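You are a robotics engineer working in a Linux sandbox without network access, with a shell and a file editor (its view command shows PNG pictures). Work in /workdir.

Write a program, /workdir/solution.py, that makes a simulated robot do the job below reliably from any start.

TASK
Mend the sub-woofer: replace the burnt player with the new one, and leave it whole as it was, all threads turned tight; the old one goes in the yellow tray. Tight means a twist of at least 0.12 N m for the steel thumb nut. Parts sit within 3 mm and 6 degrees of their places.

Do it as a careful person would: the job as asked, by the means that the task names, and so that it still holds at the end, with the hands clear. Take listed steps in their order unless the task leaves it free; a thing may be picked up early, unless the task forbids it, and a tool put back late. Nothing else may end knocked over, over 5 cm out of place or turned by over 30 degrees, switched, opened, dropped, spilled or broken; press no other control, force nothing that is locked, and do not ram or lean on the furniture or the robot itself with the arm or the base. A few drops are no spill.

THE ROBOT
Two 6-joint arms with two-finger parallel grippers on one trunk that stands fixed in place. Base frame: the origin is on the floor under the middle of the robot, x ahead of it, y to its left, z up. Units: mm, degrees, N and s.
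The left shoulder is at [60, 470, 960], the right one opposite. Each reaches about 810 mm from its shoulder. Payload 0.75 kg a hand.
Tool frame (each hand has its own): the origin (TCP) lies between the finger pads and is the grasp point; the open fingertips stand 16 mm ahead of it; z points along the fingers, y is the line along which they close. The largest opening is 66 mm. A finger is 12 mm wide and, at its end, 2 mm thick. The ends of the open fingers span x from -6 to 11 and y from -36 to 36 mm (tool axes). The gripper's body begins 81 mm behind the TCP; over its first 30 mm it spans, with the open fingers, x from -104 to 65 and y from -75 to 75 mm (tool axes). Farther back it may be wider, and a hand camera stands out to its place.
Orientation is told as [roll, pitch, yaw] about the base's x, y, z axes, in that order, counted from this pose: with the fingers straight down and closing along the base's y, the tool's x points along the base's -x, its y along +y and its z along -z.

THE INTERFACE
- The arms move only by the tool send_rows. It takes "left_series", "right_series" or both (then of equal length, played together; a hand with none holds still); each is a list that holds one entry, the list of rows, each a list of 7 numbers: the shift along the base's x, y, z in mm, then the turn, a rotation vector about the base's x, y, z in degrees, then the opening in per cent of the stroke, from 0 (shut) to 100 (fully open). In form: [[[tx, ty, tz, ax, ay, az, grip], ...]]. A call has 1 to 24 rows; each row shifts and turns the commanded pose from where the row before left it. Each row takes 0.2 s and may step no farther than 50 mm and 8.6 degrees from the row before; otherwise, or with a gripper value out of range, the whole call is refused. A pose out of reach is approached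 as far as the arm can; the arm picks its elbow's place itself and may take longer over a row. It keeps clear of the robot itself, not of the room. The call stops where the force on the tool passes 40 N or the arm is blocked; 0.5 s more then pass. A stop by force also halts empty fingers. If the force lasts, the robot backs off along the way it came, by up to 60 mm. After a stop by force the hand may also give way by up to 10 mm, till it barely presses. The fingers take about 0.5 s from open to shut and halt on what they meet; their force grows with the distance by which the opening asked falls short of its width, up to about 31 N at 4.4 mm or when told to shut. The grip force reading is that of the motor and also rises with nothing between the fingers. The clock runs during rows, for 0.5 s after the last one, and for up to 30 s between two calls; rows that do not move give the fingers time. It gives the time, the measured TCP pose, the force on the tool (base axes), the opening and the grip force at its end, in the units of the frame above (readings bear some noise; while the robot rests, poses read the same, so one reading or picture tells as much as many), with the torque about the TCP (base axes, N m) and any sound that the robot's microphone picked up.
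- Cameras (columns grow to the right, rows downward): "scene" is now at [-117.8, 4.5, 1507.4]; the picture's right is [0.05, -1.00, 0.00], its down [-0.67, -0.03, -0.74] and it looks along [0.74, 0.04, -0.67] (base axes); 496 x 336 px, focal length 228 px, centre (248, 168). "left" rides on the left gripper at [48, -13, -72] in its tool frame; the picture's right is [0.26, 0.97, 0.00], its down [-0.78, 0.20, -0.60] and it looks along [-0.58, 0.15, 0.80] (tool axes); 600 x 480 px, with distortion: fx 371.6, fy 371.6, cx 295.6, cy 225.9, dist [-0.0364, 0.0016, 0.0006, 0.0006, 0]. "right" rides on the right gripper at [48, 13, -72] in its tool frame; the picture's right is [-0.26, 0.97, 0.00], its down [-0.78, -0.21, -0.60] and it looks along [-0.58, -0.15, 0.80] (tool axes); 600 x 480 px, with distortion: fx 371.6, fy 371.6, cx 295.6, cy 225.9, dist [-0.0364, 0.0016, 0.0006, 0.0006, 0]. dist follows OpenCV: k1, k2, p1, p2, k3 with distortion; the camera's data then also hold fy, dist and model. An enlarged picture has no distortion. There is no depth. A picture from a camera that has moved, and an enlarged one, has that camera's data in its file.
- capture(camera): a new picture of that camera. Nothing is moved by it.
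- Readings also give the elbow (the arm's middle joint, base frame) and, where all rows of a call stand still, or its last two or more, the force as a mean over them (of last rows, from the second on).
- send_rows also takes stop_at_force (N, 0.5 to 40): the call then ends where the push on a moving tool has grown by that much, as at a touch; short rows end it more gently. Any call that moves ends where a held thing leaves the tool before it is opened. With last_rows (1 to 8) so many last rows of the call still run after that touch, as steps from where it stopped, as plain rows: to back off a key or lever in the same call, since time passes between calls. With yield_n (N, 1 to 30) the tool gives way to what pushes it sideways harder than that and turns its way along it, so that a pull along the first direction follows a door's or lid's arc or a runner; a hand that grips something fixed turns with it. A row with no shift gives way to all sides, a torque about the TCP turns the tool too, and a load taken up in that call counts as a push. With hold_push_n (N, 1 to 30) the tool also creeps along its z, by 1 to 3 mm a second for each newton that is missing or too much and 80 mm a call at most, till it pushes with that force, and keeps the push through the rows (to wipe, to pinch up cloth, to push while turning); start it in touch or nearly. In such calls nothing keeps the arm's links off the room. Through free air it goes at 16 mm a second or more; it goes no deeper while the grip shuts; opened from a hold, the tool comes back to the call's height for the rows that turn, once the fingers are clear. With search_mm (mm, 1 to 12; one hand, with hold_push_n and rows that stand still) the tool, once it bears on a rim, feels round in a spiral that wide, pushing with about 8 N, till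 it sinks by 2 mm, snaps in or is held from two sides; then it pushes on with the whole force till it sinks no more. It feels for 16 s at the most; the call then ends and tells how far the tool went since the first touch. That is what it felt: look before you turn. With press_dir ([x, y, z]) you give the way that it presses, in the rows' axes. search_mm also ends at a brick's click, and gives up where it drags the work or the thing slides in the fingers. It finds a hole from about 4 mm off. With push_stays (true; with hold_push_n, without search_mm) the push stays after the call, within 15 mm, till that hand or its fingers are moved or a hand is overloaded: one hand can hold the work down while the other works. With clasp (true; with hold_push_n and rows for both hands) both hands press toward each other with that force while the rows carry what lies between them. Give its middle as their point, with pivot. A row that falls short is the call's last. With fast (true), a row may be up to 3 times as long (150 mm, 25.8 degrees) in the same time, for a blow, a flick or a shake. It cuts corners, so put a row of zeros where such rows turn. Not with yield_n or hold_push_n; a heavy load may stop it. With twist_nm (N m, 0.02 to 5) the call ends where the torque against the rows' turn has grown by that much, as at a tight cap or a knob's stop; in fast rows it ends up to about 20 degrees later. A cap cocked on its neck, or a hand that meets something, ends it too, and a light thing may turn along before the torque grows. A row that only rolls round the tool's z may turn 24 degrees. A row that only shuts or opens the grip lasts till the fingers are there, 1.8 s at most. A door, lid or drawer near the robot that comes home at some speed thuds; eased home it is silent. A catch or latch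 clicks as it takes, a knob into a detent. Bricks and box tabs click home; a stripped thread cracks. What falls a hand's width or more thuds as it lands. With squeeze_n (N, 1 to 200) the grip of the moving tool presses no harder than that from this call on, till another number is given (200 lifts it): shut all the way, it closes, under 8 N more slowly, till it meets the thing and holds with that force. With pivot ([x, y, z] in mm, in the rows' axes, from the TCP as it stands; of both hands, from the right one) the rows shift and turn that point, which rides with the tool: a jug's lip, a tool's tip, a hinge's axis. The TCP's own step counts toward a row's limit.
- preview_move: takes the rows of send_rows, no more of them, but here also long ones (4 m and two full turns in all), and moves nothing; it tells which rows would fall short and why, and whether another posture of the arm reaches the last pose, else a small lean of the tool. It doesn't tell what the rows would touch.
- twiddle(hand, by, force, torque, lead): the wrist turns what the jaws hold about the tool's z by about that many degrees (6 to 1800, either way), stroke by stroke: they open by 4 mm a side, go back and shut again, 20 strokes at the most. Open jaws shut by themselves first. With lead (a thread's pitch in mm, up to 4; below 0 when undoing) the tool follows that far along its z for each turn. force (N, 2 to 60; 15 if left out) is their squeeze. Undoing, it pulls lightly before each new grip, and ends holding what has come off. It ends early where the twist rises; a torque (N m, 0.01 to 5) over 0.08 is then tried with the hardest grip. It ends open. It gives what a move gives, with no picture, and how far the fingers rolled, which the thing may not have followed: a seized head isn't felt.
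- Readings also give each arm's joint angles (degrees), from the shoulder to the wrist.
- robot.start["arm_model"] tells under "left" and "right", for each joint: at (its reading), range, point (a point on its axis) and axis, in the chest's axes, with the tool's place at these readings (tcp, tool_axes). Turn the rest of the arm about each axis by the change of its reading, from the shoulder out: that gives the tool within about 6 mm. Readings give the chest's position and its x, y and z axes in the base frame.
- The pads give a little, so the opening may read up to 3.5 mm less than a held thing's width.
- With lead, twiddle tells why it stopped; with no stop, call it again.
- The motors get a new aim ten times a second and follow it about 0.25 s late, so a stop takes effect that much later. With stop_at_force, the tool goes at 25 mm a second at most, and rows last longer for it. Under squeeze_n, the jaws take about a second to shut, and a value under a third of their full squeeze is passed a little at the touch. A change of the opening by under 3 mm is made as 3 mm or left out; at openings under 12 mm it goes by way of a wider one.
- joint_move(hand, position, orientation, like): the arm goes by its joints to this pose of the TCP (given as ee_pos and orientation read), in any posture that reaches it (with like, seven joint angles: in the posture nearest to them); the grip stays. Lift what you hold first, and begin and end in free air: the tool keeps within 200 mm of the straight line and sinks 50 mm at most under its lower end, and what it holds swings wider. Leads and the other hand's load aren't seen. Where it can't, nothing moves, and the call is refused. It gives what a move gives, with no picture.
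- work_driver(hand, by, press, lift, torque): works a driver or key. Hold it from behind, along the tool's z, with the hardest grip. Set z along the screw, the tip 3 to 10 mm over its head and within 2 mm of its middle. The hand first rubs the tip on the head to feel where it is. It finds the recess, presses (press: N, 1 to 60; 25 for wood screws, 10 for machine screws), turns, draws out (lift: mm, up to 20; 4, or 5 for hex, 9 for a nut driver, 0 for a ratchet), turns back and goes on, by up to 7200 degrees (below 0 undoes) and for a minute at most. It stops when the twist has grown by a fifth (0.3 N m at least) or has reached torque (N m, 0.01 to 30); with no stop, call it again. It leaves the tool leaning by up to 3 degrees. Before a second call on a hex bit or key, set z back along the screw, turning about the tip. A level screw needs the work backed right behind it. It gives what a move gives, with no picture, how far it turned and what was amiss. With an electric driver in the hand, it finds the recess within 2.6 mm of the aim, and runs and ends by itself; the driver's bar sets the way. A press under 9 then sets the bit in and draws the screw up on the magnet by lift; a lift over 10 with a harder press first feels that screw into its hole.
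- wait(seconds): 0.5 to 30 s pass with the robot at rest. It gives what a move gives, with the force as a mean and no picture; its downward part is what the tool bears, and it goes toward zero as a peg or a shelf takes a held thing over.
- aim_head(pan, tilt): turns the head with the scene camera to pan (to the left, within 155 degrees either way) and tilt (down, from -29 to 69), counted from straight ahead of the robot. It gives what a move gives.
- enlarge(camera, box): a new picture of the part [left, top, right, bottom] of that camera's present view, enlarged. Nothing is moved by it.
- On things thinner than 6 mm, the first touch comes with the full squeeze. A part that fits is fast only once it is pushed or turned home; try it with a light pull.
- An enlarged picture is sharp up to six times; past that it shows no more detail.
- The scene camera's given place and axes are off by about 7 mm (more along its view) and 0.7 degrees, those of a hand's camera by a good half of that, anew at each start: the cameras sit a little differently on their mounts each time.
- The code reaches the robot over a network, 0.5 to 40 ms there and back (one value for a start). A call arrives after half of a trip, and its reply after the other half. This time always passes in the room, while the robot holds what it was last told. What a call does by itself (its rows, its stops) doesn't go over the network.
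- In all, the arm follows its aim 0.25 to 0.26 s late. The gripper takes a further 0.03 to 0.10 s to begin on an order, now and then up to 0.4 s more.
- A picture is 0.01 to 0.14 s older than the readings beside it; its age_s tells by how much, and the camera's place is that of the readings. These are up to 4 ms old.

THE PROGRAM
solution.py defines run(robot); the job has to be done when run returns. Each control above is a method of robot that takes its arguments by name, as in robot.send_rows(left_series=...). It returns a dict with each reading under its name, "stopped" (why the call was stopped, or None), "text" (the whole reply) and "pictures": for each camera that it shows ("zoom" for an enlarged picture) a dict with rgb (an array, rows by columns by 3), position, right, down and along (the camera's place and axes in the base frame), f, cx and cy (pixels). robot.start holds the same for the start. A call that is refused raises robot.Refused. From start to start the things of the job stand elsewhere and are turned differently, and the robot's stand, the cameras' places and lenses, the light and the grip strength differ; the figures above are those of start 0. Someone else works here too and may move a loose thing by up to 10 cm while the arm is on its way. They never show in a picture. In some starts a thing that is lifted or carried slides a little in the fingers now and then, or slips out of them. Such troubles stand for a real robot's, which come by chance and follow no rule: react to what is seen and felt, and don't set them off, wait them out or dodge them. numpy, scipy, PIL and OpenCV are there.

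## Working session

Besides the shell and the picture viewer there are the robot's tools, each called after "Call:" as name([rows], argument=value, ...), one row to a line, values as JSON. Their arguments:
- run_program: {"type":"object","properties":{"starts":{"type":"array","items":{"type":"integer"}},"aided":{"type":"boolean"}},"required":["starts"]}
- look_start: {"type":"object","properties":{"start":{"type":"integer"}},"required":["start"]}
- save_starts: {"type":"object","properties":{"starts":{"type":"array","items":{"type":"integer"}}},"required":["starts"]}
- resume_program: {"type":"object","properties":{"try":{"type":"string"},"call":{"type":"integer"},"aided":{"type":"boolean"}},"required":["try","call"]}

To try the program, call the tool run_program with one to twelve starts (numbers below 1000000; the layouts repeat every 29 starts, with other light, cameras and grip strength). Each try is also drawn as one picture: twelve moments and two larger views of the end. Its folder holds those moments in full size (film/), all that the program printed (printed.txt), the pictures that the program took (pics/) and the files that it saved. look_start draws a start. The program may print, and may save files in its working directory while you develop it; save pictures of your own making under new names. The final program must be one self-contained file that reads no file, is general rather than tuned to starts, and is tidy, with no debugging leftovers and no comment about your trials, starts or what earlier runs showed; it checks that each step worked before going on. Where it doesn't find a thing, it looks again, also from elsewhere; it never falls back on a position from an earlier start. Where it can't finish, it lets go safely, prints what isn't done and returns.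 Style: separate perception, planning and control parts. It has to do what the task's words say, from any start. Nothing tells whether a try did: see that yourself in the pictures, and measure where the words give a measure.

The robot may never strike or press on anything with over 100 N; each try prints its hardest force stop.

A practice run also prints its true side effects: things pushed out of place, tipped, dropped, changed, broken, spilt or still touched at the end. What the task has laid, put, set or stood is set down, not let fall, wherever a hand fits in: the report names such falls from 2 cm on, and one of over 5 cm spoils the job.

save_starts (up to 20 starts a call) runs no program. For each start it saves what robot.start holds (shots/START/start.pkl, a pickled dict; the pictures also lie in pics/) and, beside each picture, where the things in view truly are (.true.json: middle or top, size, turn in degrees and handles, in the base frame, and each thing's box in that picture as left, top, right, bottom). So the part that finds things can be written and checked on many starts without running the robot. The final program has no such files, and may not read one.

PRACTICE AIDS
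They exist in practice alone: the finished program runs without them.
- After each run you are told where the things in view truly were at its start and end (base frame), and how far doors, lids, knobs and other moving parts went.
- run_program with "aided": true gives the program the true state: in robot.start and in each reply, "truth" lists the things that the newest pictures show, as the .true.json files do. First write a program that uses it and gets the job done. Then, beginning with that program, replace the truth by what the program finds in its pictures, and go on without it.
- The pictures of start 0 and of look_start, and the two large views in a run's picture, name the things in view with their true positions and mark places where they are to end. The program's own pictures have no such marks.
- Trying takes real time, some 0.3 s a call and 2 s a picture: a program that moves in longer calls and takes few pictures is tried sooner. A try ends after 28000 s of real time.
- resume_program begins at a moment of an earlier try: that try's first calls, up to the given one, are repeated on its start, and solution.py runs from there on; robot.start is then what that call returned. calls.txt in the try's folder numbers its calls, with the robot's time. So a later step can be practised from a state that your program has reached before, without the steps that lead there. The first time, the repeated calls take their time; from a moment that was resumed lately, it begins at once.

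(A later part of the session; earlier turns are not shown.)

View /workdir/view/a.jpg

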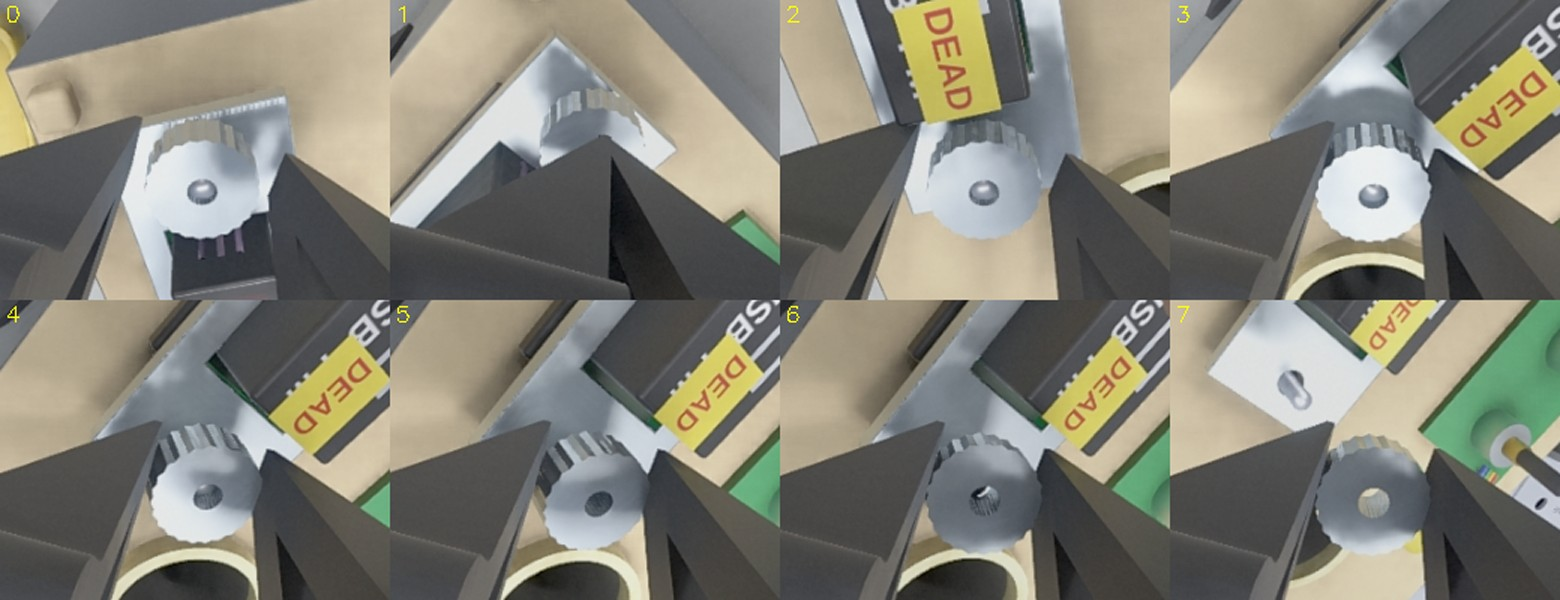

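```bash
cd /workdir && ls && wc -l src/*.py exp/*.py tools/*.py
```

```text
__pycache__
dev.py
exp
mk.sh
pics
runs
shots
solution.py
src
start0
tools
view
vis0.py
   83 src/a_geometry.py
  255 src/b_vision.py
   38 src/c_shapes.py
  116 src/e_model.py
   95 src/g_hand.py
   69 exp/common.py
   13 exp/e1.py
   32 exp/e10.py
   29 exp/e2.py
   16 exp/e3.py
   12 exp/e4.py
   20 exp/e5.py
   19 exp/e6.py
   10 exp/e7.py
   26 exp/e8.py
   20 exp/e9.py
   64 tools/fingerfit.py
   11 tools/mont.py
   13 tools/u.py
   40 tools/v.py
  981 total
```

```bash
cd /workdir && cat src/a_geometry.py src/b_vision.py src/c_shapes.py
```

```text
import cv2
import numpy as np
from scipy.spatial.transform import Rotation

# ======================================================================================
# Geometry: poses are 4 x 4 matrices, lengths are in mm and angles in degrees
# ======================================================================================

UP = np.array([0., 0., 1.])
FINGERS_DOWN = np.diag([-1., 1., -1.])


def pose(rotation=None, place=(0, 0, 0)):
    T = np.eye(4)
    T[:3, 3] = place
    if rotation is not None:
        T[:3, :3] = rotation
    return T


def shift(x=0., y=0., z=0.):
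    return pose(None, (x, y, z))


def turn(vector):
    return cv2.Rodrigues(np.radians(np.asarray(vector, float)))[0]


def spin(angle):
    return pose(turn(angle * UP))


def motion(six):
    return pose(turn(six[3:6]), six[:3])


def inv(T):
    return pose(T[:3, :3].T, -T[:3, :3].T @ T[:3, 3])


def apply(T, points):
    return np.asarray(points, float) @ T[:3, :3].T + T[:3, 3]


def rotvec(T):
    return Rotation.from_matrix(T[:3, :3]).as_rotvec(degrees=True)


def gap(goal, now):
    """The shift and the turn, in world axes, that take one pose to the other."""
    return np.r_[goal[:3, 3] - now[:3, 3], rotvec(goal[:3, :3] @ now[:3, :3].T)]


def moved(T, six):
    """The pose shifted, and turned about its own origin, in world axes."""
    return pose(turn(six[3:]) @ T[:3, :3], T[:3, 3] + six[:3])


def norm(vector):
    return float(np.linalg.norm(vector))


def unit(vectors):
    vectors = np.asarray(vectors, float)
    return vectors / np.maximum(np.linalg.norm(vectors, axis=-1, keepdims=True), 1e-9)


def wrap(angle, period=360.):
    return (angle + period / 2) % period - period / 2


def heading(T):
    return float(np.degrees(np.arctan2(T[1, 0], T[0, 0])))


def tilt(T):
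    return float(np.degrees(np.arccos(np.clip(T[2, 2], -1, 1))))


def level(T):
    return shift(*T[:3, 3]) @ spin(heading(T))


# ======================================================================================
# Perception: fitting edge models to pictures
# ======================================================================================

class View:
    """A picture with its camera. `read` is the camera's pose as told, `pose` as believed."""

    def __init__(self, picture):
        self.rgb = np.ascontiguousarray(picture["rgb"], np.uint8)
        self.height, self.width = self.rgb.shape[:2]
        self.focal = np.array([picture["f"], picture.get("fy", picture["f"])], float)
        self.centre = np.array([picture["cx"], picture["cy"]], float) - .5
        self.dist = np.array(picture.get("dist", np.zeros(5)), float)
        axes = np.column_stack([picture["right"], picture["down"], picture["along"]])
        self.read = pose(Rotation.from_matrix(axes).as_matrix(), picture["position"])
        self.pose = self.read
        self.screens = []  # (shape, pose in the camera) of things that hide others
        self._gradients = {}

    def project(self, points):
        """Pixels of points that are given in the camera's frame."""
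        flat = points[..., :2] / np.maximum(points[..., 2:], 1.)
        x, y = flat[..., 0], flat[..., 1]
        r2 = np.minimum(x * x + y * y, 3.)
        k1, k2, p1, p2, k3 = self.dist
        k = 1 + r2 * (k1 + r2 * (k2 + r2 * k3))
        return np.stack([x * k + 2 * p1 * x * y + p2 * (r2 + 2 * x * x),
                         y * k + p1 * (r2 + 2 * y * y) + 2 * p2 * x * y], -1) * self.focal + self.centre

    def pixels(self, points):
        """Pixels of points that are given in the world."""
        return self.project(apply(inv(self.pose), points))

    def rays(self, pixels):
        matrix = np.array([[self.focal[0], 0, self.centre[0]], [0, self.focal[1], self.centre[1]], [0, 0, 1]])
        flat = cv2.undistortPoints(np.asarray(pixels, float).reshape(-1, 1, 2), matrix, self.dist)
        return unit(np.c_[flat.reshape(-1, 2), np.ones(len(flat))])

    def inside(self, pixels, border=3):
        return (pixels > border).all(-1) & (pixels < np.array([self.width, self.height]) - 1 - border).all(-1)

    def screened(self, points):
        """Which points (camera frame) lie behind a known thing."""
        hidden = np.zeros(len(points), bool)
        for shape, T in self.screens:
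            back = inv(T)
            hidden |= shape.hides(apply(back, points), back[:3, 3])
        return hidden

    def gradients(self, blur):
        if blur not in self._gradients:
            smooth = cv2.GaussianBlur(self.rgb.astype(np.float32), (0, 0), blur)
            self._gradients[blur] = (cv2.Sobel(smooth, -1, 1, 0, scale=1 / 8),
                                     cv2.Sobel(smooth, -1, 0, 1, scale=1 / 8))
        return self._gradients[blur]

    def edge_maps(self, cell):
        """Coarse maps of edge strength: 16 by the way to the bright side, then 8 for either side."""
        gx, gy = self.gradients(1.1)
        channel = (gx * gx + gy * gy).argmax(-1)[..., None]
        gx, gy = (np.take_along_axis(g, channel, -1)[..., 0] for g in (gx, gy))
        power, angle = gx * gx + gy * gy, np.arctan2(gy, gx)
        maps = []
        for sector in range(16):
            along = np.maximum(np.cos(angle - np.float32(sector * np.pi / 8)), 0)
            strength = cv2.dilate(power / (power + 16) * along ** 8, np.ones((cell | 1, cell | 1)))
            maps.append(cv2.GaussianBlur(strength, (0, 0), .6 * cell)[::cell, ::cell])
        return np.array(maps + [np.maximum(maps[k], maps[k + 8]) for k in range(8)])


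class Shape:
    """A rigid thing: sampled edges, and the solids that can hide edges.

    An edge's sign is +1 where the inside of an outline is the brighter side, -1 where it is
    the darker one, and 0 where that depends on the light or the background."""

    def __init__(self, step):
        self.step = step
        self.points, self.tangents, self.signs = np.zeros((0, 3)), np.zeros((0, 3)), np.zeros(0)
        self.hulls, self.posts, self.flanks = [], [], []

    def _add(self, points, tangents, sign):
        self.points = np.r_[self.points, points]
        self.tangents = np.r_[self.tangents, tangents]
        self.signs = np.r_[self.signs, np.broadcast_to(sign, len(points))]

    def line(self, start, end, sign=0):
        start, end = np.array(start, float), np.array(end, float)
        count = max(1, int(norm(end - start) / self.step))
        self._add(start + np.outer((np.arange(count) + .5) / count, end - start),
                  np.tile(unit(end - start), (count, 1)), sign)

    def rect(self, x0, x1, y0, y1, z, sign=0):
        corners = [(x0, y0, z), (x1, y0, z), (x1, y1, z), (x0, y1, z)]
        for k in range(4):
            self.line(corners[k - 1], corners[k], sign)

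    def circle(self, x, y, z, radius, sign=0):
        angles = np.linspace(0, 2 * np.pi, max(12, int(2 * np.pi * radius / self.step)), endpoint=False)
        cos, sin = np.cos(angles), np.sin(angles)
        self._add(np.c_[x + radius * cos, y + radius * sin, z + 0 * cos], np.c_[-sin, cos, 0 * cos], sign)

    def hull(self, normals, offsets):
        """A convex solid: all points p with normals @ p <= offsets."""
        self.hulls.append((np.array(normals, float), np.array(offsets, float) - .15))

    def block(self, x0, x1, y0, y1, z0, z1):
        self.hull(np.r_[np.eye(3), -np.eye(3)], [x1, y1, z1, -x0, -y0, -z0])

    def post(self, x, y, z0, z1, radius, sign=None):
        """An upright cylinder; given a sign, its two flanks count as edges."""
        self.posts.append((x, y, z0 + .15, z1 - .15, radius - .15))
        if sign is not None:
            self.flanks.append((x, y, z0, z1, radius, sign))

    def join(self, other, place):
        x, y, z = place
        self._add(other.points + place, other.tangents, other.signs)
        self.hulls += [(normals, offsets + normals @ place) for normals, offsets in other.hulls]
        self.posts += [tuple(np.add(post, (x, y, z, z, 0))) for post in other.posts]
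        self.flanks += [tuple(np.add(flank, (x, y, z, z, 0, 0))) for flank in other.flanks]
        return self

    def hides(self, points, eye):
        way = eye - points + 1e-7
        hidden = np.zeros(len(points), bool)
        for normals, offsets in self.hulls:
            speed = way @ normals.T
            when = (offsets - points @ normals.T) / speed
            hidden |= np.where(speed < 0, when, 0).max(1, initial=0) < np.where(speed > 0, when, 1).min(1, initial=1)
        for x, y, z0, z1, radius in self.posts:
            off = points[:, :2] - (x, y)
            a, b = (way[:, :2] ** 2).sum(1), (off * way[:, :2]).sum(1)
            root = np.sqrt(np.maximum(b * b - a * ((off * off).sum(1) - radius ** 2), 0))
            low, high = (z0 - points[:, 2]) / way[:, 2], (z1 - points[:, 2]) / way[:, 2]
            enter = np.maximum(np.maximum((-b - root) / a, np.minimum(low, high)), 0)
            hidden |= enter < np.minimum(np.minimum((-b + root) / a, np.maximum(low, high)), 1)
        return hidden

    def edges(self, eye):
        """Points, tangents and signs of the edges that can be seen from the eye."""
        points, tangents, signs = [self.points], [self.tangents], [self.signs]
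        for x, y, z0, z1, radius, sign in self.flanks:
            away = eye[:2] - (x, y)
            if norm(away) < 1.3 * radius:
                continue
            count = max(2, int(1.5 * (z1 - z0) / self.step))
            heights = z0 + (z1 - z0) * (np.arange(count) + .5) / count
            for side in (-1, 1):
                angle = np.arctan2(away[1], away[0]) + side * np.arccos(radius / norm(away))
                points.append(np.outer(heights, UP) + (x + radius * np.cos(angle), y + radius * np.sin(angle), 0))
                tangents.append(np.tile(side * UP, (count, 1)))
                signs.append(np.full(count, sign))
        points, tangents, signs = map(np.concatenate, (points, tangents, signs))
        free = ~self.hides(points, eye)
        return points[free], tangents[free], signs[free]


class Fit:
    """A shape's pose in a camera, with how much of its outline the picture bears out."""

    def __init__(self, T, weights, covariance):
        self.T, self.covariance = T, covariance
        self.support = float(np.sum(weights))
        self.share = self.support / max(len(weights), 1)
        self.merit = self.support / (len(weights) + 20)


def outline(view, shape, T):
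    """The visible edge points of a shape at T: places in the camera, pixels, normals, signs."""
    points, tangents, signs = shape.edges(inv(T)[:3, 3])
    points, tangents = apply(T, points), tangents @ T[:3, :3].T
    pixels = view.project(points)
    along = unit(view.project(points + .1 * tangents) - pixels)
    keep = (points[:, 2] > 15) & view.inside(pixels) & ~view.screened(points)
    return points[keep], pixels[keep], np.c_[along[:, 1], -along[:, 0]][keep], signs[keep]


def nearest_edges(view, pixels, normals, signs, width):
    """For each edge point: how far along its normal the picture's edge lies, and a weight."""
    span, step = np.ceil(2.5 * width) + 1, .5 if width < 3 else 1.
    offsets = np.arange(-span, span + .1, step)
    at = (pixels[:, None] + offsets[None, :, None] * normals[:, None]).astype(np.float32)
    gx, gy = (cv2.remap(g, at[..., 0], at[..., 1], cv2.INTER_CUBIC) for g in view.gradients(.8))
    nx, ny = normals[:, 0, None, None], normals[:, 1, None, None]
    across = gx * nx + gy * ny
    size = np.sqrt((across ** 2).mean(-1))
    parallel = np.sqrt(((gy * nx - gx * ny) ** 2).mean(-1)) < .5 * size + .5
    valid = (parallel & (across.sum(-1) * signs[:, None] >= 0))[:, 1:-1]
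    before, here, after = size[:, :-2], size[:, 1:-1], size[:, 2:]
    peak = valid & (here > before) & (here >= after) & (here > 1.5)
    distance = offsets[1:-1] + step * np.clip(
        .5 * (before - after) / np.minimum(before - 2 * here + after, -1e-6), -.5, .5)
    weight = peak * here ** 2 / (here ** 2 + 12.) * np.exp(-.5 * (distance / width) ** 2)
    best = np.arange(len(pixels)), (weight * np.sqrt(here)).argmax(1)
    return distance[best], weight[best]


def refine(view, shape, prior, frame, spread, start=None, widths=(6, 4, 3, 2, 1.5, 1, 1, 1)):
    """Fits a shape's pose in the camera. `spread` is the doubt about the prior pose: three
    shifts and three turns along the axes of `frame`, which is given in the camera too."""
    T = prior if start is None else start
    stiffness, back = np.asarray(spread, float) ** -2, inv(frame)
    for width in widths:
        points, pixels, normals, signs = outline(view, shape, T)
        if len(points) < 8:
            return Fit(T, [], np.diag(1 / stiffness))
        distance, weight = nearest_edges(view, pixels, normals, signs, width)
        change = back @ T @ inv(prior) @ frame
        state = gap(change, np.eye(4))
        slope = np.stack([((view.project(points + .05 * frame[:3, k]) - pixels) * normals).sum(1) / .05
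                          for k in range(3)], 1)
        jacobian = np.c_[slope, np.radians(np.cross(apply(back, points) - state[:3], slope))]
        trust = weight / (.35 * width ** 2 * max(1, weight.sum() / 60))
        information = jacobian.T @ (jacobian * trust[:, None]) + np.diag(stiffness)
        step = np.linalg.solve(information, jacobian.T @ (trust * distance) - stiffness * state)
        T = frame @ moved(change, step) @ back @ prior
    return Fit(T, weight, np.linalg.inv(information))


def sectors(normals, signs):
    """The index into View.edge_maps for each edge point."""
    normals = normals * np.where(signs < 0, -1, 1)[..., None]
    sector = np.round(np.arctan2(normals[..., 1], normals[..., 0]) * 8 / np.pi).astype(int) % 16
    return np.where(signs == 0, 16 + sector % 8, sector)


def thinned(count, most):
    return np.linspace(0, count - 1, min(count, most)).astype(int)


def swivel_guesses(view, shape, T, reach, rolls=(-5, 0, 5), keep=8, cell=3):
    """Poses of a shape that suit the picture if the camera looks up to `reach` pixels astray."""
    _, pixels, normals, signs = outline(view, shape, T)
    if len(pixels) < 8:
        return []
    some = thinned(len(pixels), 300)
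    pixels, normals, signs = pixels[some], normals[some], signs[some]
    cells, spare = int(reach / cell) + 1, 30
    maps = np.pad(view.edge_maps(cell), [(0, 0)] + [(cells + spare,) * 2] * 2, constant_values=.15)
    middle, peaks = pixels.mean(0), []
    for roll in rolls:
        R = turn(roll * UP)[:2, :2]
        corners = np.round(((pixels - middle) @ R.T + middle) / cell).astype(int) + spare
        score = sum(maps[k, y:y + 2 * cells + 1, x:x + 2 * cells + 1]
                    for k, (x, y) in zip(sectors(normals @ R.T, signs), corners))
        peaks += [(score[y, x], roll, (x - cells) * cell, (y - cells) * cell)
                  for y, x in np.argwhere(score >= cv2.dilate(score, np.ones((5, 5))))]
    guesses = []
    for _, roll, dx, dy in sorted(peaks, reverse=True)[:keep]:
        old, new = view.rays([middle, middle + (dx, dy)])
        guesses.append(pose(turn(np.degrees(np.cross(old, new))) @ turn(roll * old)) @ T)
    return guesses


# ======================================================================================
# Perception: the parts
# ======================================================================================
TIP = 16.
PANEL_TOP = 142.
KNOB_SEATS = [(-76., 38., 143.), (-40., 38., 143.), (-4., 38., 143.)]


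def finger_shape(opening, grown=0.):
    shape = Shape(.8)
    for side in (-1, 1):
        y = opening / 2 - .09
        front, rear, outer = np.array([[7.2, side * y, TIP], [-2.6, side * y, TIP - .19], [7.2, side * (y + 2.06), TIP]])
        for start, end in ((rear, rear + 40 * np.array([-.358, side * .1, -1])), (front, rear),
                           (outer + 30 * np.array([.202, side * .438, -1]), outer)):
            inset = .5 * unit(end - start)
            shape.line(start + inset, end - inset, -side)
        normals = np.array([[0, 0, 1], [1, 0, .202], [-1, 0, .358], [0, -side, -.1], [0, side, .438], [0, 0, -1]])
        shape.hull(normals, (normals * [front, front, rear, front, outer, -80 * UP]).sum(1) + grown)
        y0, y1 = sorted((side * (y + 4), side * (y + 30)))
        shape.block(0, 28, y0, y1, -70, -36)
    return shape


def panel_shape(knobs=(-76,-40,-4)):
    s=Shape(2.5); s.rect(-105,105,-75,75,142)
    for y in (12,5,-2,-9): s.rect(-90,0,y-2.5,y,142,-1)
    s.rect(-67.5,7.5,-50.5,-25.5,142,-1)
    s.circle(62,0,150,29); s.circle(62,0,150,24.5); s.post(62,0,142,150,29)
    for x in knobs: s.post(x,38,142,158,9.3); s.circle(x,38,158,9)
    return s


def deck_shape(player=True):
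    s=Shape(2.); s.rect(-105,105,-75,75,110); s.rect(-90.5,13,15.3,61,111.3,-1); s.circle(62,0,117.5,20.5,-1); s.post(62,0,110,117.5,24.5)
    for x in (-76,-40,-4): s.circle(x,38,126,8,1); s.post(x,38,111,126,8); s.post(x,38,135,153,3,-1)
    if player: s.block(-93,33,-57,-19,110,123); s.block(-95,35,-49,-27,110,143)
    return s
```

```bash
cd /workdir && cat src/e_model.py src/g_hand.py exp/common.py mk.sh
```

```text
# ======================================================================================
# Estimation: where the hands truly are
# ======================================================================================

class Kinematics:
    """One arm as its motors read it. Joint vectors leave out the seventh, fixed joint."""
    MOVING = [0, 1, 3, 4, 5, 6]

    def __init__(self, start, side):
        model = start["arm_model"][side]
        chest = pose(np.array(start["chest axes"], float).T, start["chest position"])
        self.home = np.array(model["at"])[self.MOVING]
        self.limits = np.array(model["range"])[self.MOVING]
        self.axes = unit(np.array(model["axis"])[self.MOVING] @ chest[:3, :3].T)
        self.points = apply(chest, np.array(model["point"])[self.MOVING])
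        self.tool = chest @ pose(Rotation.from_matrix(np.array(model["tool_axes"]).T).as_matrix(), model["tcp"])
        self.shoulder, elbow, wrist = self.points[[1, 2, 4]]
        self.hand_length = norm(self.tool[:3, 3] - wrist)
        self.full_reach = norm(elbow - self.shoulder) + norm(wrist - elbow)

    def chain(self, joints):
        """The tool's pose, and each joint's axis and a point on it."""
        T, axes, points = np.eye(4), [], []
        for axis, point, angle in zip(self.axes, self.points, joints - self.home):
            axes.append(T[:3, :3] @ axis)
            points.append(apply(T, point))
            R = turn(axis * angle)
            T = T @ pose(R, point - R @ point)
        return T @ self.tool, np.array(axes), np.array(points)

    def jacobian(self, joints):
        tool, axes, points = self.chain(joints)
        return np.r_[np.radians(np.cross(axes, tool[:3, 3] - points)).T, axes.T]

    def solve(self, goal, joints):
        for _ in range(40):
            error = gap(goal, self.chain(joints)[0])
            if norm(error) < .01:
                break
            J = self.jacobian(joints)
            step = np.linalg.solve(J.T @ J + 1e-3 * np.eye(6), J.T @ error)
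            joints = joints + step / max(1, np.abs(step).max() / 12)
        return joints

    def slack(self, tool):
        """How much farther from the shoulder the wrist could still go."""
        return self.full_reach - norm(tool[:3, 3] - self.hand_length * tool[:3, 2] - self.shoulder)

    def outward(self, place):
        return unit(np.r_[np.asarray(place)[:2] - self.shoulder[:2], 0])


class Calibration:
    """A Kalman filter over both arms' errors and the sub-woofer's place, fed by the hand cameras.

    For each arm: six joint offsets, three sags under gravity, the foot's and the camera's mount.
    For the sub-woofer: x, y, z and heading."""
    ARM_SPREAD = np.r_[1.2, 1, 1.2, 3, 3, 3, .5, .5, .5, 1.5, 1.5, 2, .2, .2, .1, .4, .4, .4, .15, .15, .15]
    NOISE = np.r_[.25, .25, .25, .07, .07, .07]

    def __init__(self, arms, box):
        size = len(self.ARM_SPREAD)
        self.arms = arms
        self.part = {"left": slice(0, size), "right": slice(size, 2 * size)}
        self.state = np.r_[np.zeros(2 * size), box[:3, 3], heading(box)]
        self.covariance = np.diag(np.r_[self.ARM_SPREAD, self.ARM_SPREAD, 15, 15, 15, 3] ** 2)
        self.mounts = {}

    def box(self, state=None):
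        x, y, z, angle = (self.state if state is None else state)[-4:]
        return shift(x, y, z) @ spin(angle)

    def doubt_box(self, distance, angle):
        self.covariance[-4:, -4:] += np.diag(np.square([distance, distance, 0, angle]))

    def tool(self, side, read, joints, state=None):
        """The true pose of a tool that reads as given."""
        errors, arm = (self.state if state is None else state)[self.part[side]], self.arms[side]
        plain, axes, points = arm.chain(joints)
        hand_middle = apply(plain, (0, 0, -100))
        lever = np.einsum("ij,ij->i", np.cross(hand_middle - points, -UP), axes)
        offsets = errors[:6].copy()
        offsets[1:5] += errors[[6, 7, 8, 8]] * lever[1:5] / (500, 300, 100, 100)
        foot = shift(*arm.shoulder)
        return foot @ motion(errors[9:15]) @ inv(foot) @ arm.chain(joints + offsets)[0] @ inv(plain) @ read

    def mount(self, side, state=None):
        return motion((self.state if state is None else state)[self.part[side]][15:]) @ self.mounts[side]

    def innovation(self, side, read, joints, fit, frame, state):
        """How the seen box differs from the expected one, the slope of that, and its covariance."""
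        def error(values):
            camera = self.tool(side, read, joints, values) @ self.mount(side, values)
            return gap(inv(frame) @ fit.T @ inv(self.box(values)) @ camera @ frame, np.eye(4))

        residual, slope = error(state), np.zeros((6, len(state)))
        for k in np.r_[np.arange(len(state))[self.part[side]], -4:0]:
            nudged = state.copy()
            nudged[k] += .01
            slope[:, k] = (residual - error(nudged)) / .01
        return residual, slope, slope @ self.covariance @ slope.T + fit.covariance + np.diag(self.NOISE ** 2)

    def surprise(self, *sighting):
        residual, _, covariance = self.innovation(*sighting, self.state)
        return float(np.sqrt(residual @ np.linalg.solve(covariance, residual)))

    def learn(self, *sighting):
        state = self.state
        for _ in range(2):
            residual, slope, covariance = self.innovation(*sighting, state)
            gain = self.covariance @ slope.T @ np.linalg.inv(covariance)
            state = self.state + gain @ (residual + slope @ (state - self.state))
        self.state = state
        self.covariance -= gain @ covariance @ gain.T


# ======================================================================================
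# Control: one hand
# ======================================================================================

class Hand:
    STROKE = 66.
    PLAY = np.array([.11, .38, .28, .1, .14, .05])  # how far each joint's aim leads it, by friction

    def __init__(self, robot, side, calibration):
        self.robot, self.side, self.calibration = robot, side, calibration
        self.arm = calibration.arms[side]
        self.take(robot.start)
        self.grip = 100.
        self.play = np.zeros(6)
        self.sag = 0.

    def take(self, reply):
        self.reply = reply
        angles = reply[self.side + "_orientation"]
        self.read = pose(Rotation.from_euler("xyz", angles, degrees=True).as_matrix() @ FINGERS_DOWN,
                         reply[self.side + "_ee_pos"])
        self.joints = np.array(reply[self.side + "_joint angles"], float)[Kinematics.MOVING]
        self.opening = float(reply[self.side + "_grip_width"])
        self.force = np.array(reply[self.side + "_force"], float)
        self.torque = np.array(reply[self.side + "_torque"], float)
        return reply

    @property
    def tool(self):
        return self.calibration.tool(self.side, self.read, self.joints)

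    def reading_for(self, goal):
        read, joints = goal, self.joints
        for _ in range(3):
            joints = self.arm.solve(read, joints)
            read = read @ inv(self.calibration.tool(self.side, read, joints)) @ goal
        return read

    def look(self, box=None):
        if box is None:
            reply = self.robot.capture(camera=self.side); picture = reply["pictures"][self.side]
        else:
            reply = self.robot.enlarge(camera=self.side, box=[int(v) for v in box]); picture = reply["pictures"]["zoom"]
        view = View(picture)
        view.picture = picture; view.truth = reply.get('truth')
        self.read = view.read @ inv(self.told_mount)
        mount = self.calibration.mount(self.side)
        view.pose = self.tool @ mount
        view.screens.append((finger_shape(self.opening, .7), inv(mount)))
        return view

    def send(self, steps, grips=None, **options):
        grips = [self.grip] * len(steps) if grips is None else grips
        rows = [[float(v) for v in step] + [float(grip)] for step, grip in zip(steps, grips)]
        for first in range(0, len(rows), 24):
            self.take(self.robot.send_rows(**{self.side + "_series": [rows[first:first + 24]]}, **options))
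            if self.reply["stopped"]:
                print('STOPPED', self.reply["stopped"])
                break
        self.grip = grips[-1]
        return self.reply["stopped"]

    def lead(self, joints, six):
        """How far the aim has to run ahead of the tool to overcome the joints' friction."""
        J = self.arm.jacobian(joints)
        wanted = np.linalg.solve(J.T @ J + 1e-2 * np.eye(6), J.T @ six)
        return J @ (self.PLAY * np.sign(wanted) * np.clip(np.abs(wanted) / (.3 * self.PLAY), 0, 1) ** 2)

    def nudge(self, six, pace=30., rest=0, **options):
        six = np.r_[six, np.zeros(6 - len(six))]
        count = int(max(1, np.ceil(norm(six[:3]) / pace), np.ceil(norm(six[3:]) / 7.5)))
        steps = [six / count for _ in range(count)]
        steps[0] += self.lead(self.joints, six)
        end = self.arm.solve(moved(self.read, six), self.joints)
        return self.send(steps + [np.zeros(6)] * 2 + [-self.lead(end, six)] + [np.zeros(6)] * rest, **options)

    def go(self, goal, **options):
        return self.nudge(gap(self.reading_for(goal), self.read), **options)

    def settle(self, goal, across=.35, along=1.5, angle=.5, tries=12):
        for n in range(tries):
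            error = gap(goal, self.tool)
            if VERB: print('   settle', n, error.round(1))
            if norm(error[:2]) < across and abs(error[2]) < along and norm(error[3:]) < angle:
                return True
            if abs(error[2]) < along * .5:
                error[2] = 0
            self.nudge(error, pace=5)
        return False

    def set_grip(self, opening, rest=0, **options):
        self.grip = float(np.clip(100 * opening / self.STROKE, 0, 100))
        self.send([np.zeros(6)] * (1 + rest), **options)


import pickle
VERB=False
LOG=[]
def rec(v,tag,h=None):
    LOG.append(dict(tag=tag,pic=v.picture,pose=v.pose,truth=v.truth,box=h.calibration.box(),tool=h.tool,mount=h.calibration.mount(h.side),opening=h.opening,side=h.side)); return v
def dump(): pickle.dump(LOG,open('log.pkl','wb'))
def extra(r): return [l for l in r['text'].split('\n') if not l.startswith(('left','right','time','chest','head'))]
def show(h,t=''):
    T=inv(h.calibration.box())@h.tool
    print(t,'t',h.reply['time'],'tip',apply(T,(0,0,16)).round(1),'F',h.force,'T',h.torque,'w',h.opening,h.reply[h.side+'_grasp_force'],*extra(h.reply))
def tru(v,*names):
    for t in v.truth or []:
        if 'centre' in t and any(n in t['name'] for n in names): print('   ',t['name'],t['centre'],t.get('size'),t.get('yaw'),t.get('tilt'),t.get('foot_top_z'))
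def down(yaw): return turn(yaw*UP)@FINGERS_DOWN
def sight(h,shape,wide=False,v=None):
    v=v or h.look(); cal=h.calibration; T0=inv(v.pose)@cal.box(); F=inv(cal.mount(h.side))
    starts=[T0]+(swivel_guesses(v,shape,T0,70) if wide else [])
    fit=max((refine(v,shape,T0,F,[20]*3+[6]*3,T) for T in starts),key=lambda f:f.merit)
    a=(h.side,h.read,h.joints,fit,F); r=cal.innovation(*a,cal.state)[0]
    if VERB or fit.share<.5: print('sight %.2f %d'%(fit.share,fit.support),r.round(1),'%.1f'%cal.surprise(*a))
    if fit.share>.5: cal.learn(*a)
    v.pose=h.tool@cal.mount(h.side); v.fit=fit
    return v
def setup(robot,sides=('left',)):
    B=[t for t in robot.start['truth'] if t['name']=='sub-woofer face panel'][0]['centre']
    cal=Calibration({s:Kinematics(robot.start,s) for s in ('left','right')},shift(B[0],B[1],740)); H={}
    for s,sg in (('left',1),('right',-1)):
        h=H[s]=Hand(robot,s,cal); h.told_mount=inv(h.arm.tool)@View(robot.start['pictures'][s]).read; cal.mounts[s]=h.told_mount
        h.go(pose(down(0),(230,350*sg,1080)))
    for s in sides:
        h=H[s]; sg=1 if s=='left' else -1; c=apply(cal.box(),(0,0,142)); out=h.arm.outward(c); az=np.degrees(np.arctan2(out[1],out[0]))
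        for k,(yaw,ln,d) in enumerate(((0,0,280),(55,5,230),(-55,5,230),(0,25,190),(0,0,170))):
            while True:
                R=turn(ln*np.cross(out,UP))@down(az+yaw); T=pose(R,c-R@(unit([-.45,.15*sg,.88])*d+h.told_mount[:3,3]))
                if h.arm.slack(T)>25: break
                ln+=3
            h.go(T,rest=3)
            if k==0:
                M=inv(h.told_mount)
                for w,wd in ((66,(15,12,8,6,4,3,2,1,1,1)),(36,(3,2,1,1))):
                    h.set_grip(w,rest=1); v=h.look(); v.screens=[]; f=refine(v,finger_shape(h.opening),inv(h.told_mount),np.eye(4),[4,4,4,.5,.5,.5],M,wd); M=f.T
                    if VERB: print('fingers',round(f.share,2),gap(inv(M),h.told_mount).round(2))
                cal.mounts[s]=inv(M); h.set_grip(66,rest=1)
            sight(h,panel_shape(),k<3)
        if VERB: print(cal.state[cal.part[s]].round(1),cal.state[-4:].round(1))
        if len(sides)>1: h.nudge([0,0,50]); h.go(pose(down(0),(230,350*sg,1080)))
    return cal,H['left'],H['right']
def save_state(cal,*hands):
    d=dict(state=cal.state,cov=cal.covariance,mounts=cal.mounts,arms={s:a.__dict__ for s,a in cal.arms.items()},hands={h.side:(h.told_mount,h.grip) for h in hands})
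    pickle.dump(d,open('state.pkl','wb'))
def load_state(robot):
    d=pickle.loads(STATE); arms={}
    for s in d['arms']: arms[s]=Kinematics.__new__(Kinematics); arms[s].__dict__=d['arms'][s]
    cal=Calibration(arms,np.eye(4)); cal.state,cal.covariance,cal.mounts=d['state'],d['cov'],d['mounts']; H=[]
    for s in ('left','right'): h=Hand(robot,s,cal); h.told_mount,h.grip=d['hands'][s]; H.append(h)
    return cal,*H
def tipat(cal,p,yaw,x=0): return cal.box()@pose(down(yaw),p)@shift(-x,0,-16)
def stroke(h,a,op=41,test=False):
    z=np.r_[0,0,0,-h.read[:3,2]*a/2]; o=np.zeros(6)
    h.send([o,-z,-z,o,z,z],[op,op,op,0,0,0])
def lower(h,step=2,force=7,most=15,verbose=False):
    z0=h.tool[2,3]; f=[]
    for k in range(most):
        h.send([np.r_[0,0,-step,0,0,0]+(h.lead(h.joints,np.r_[0,0,-10,0,0,0]) if k==0 else 0)]); f.append((round(float(h.tool[2,3]-z0),1),float(h.force[2]),*extra(h.reply)))
        if h.force[2]>force: break
    if verbose: print('lower',f)
def park(h,cal,p,yaw,z):
    h.go(tipat(cal,(*p,200),yaw,2)); h.go(tipat(cal,(*p,z+20),yaw,2)); h.settle(tipat(cal,(*p,z+5),yaw,2),1,2); lower(h,verbose=True); show(h,'down')
    h.set_grip(h.opening+14); h.nudge([0,0,50],pace=8,rest=1); rec(h.look(),'laid',h); rec(h.look([200,60,400,220]),'laidz',h); h.nudge([0,0,150])
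#!/bin/bash
cd /workdir; cat src/*.py exp/common.py $1 > solution.py
if [ -n "$2" ]; then python3 -c "print('STATE=',open('runs/$2/state.pkl','rb').read())" >> solution.py; fi
python3 -m py_compile solution.py
```

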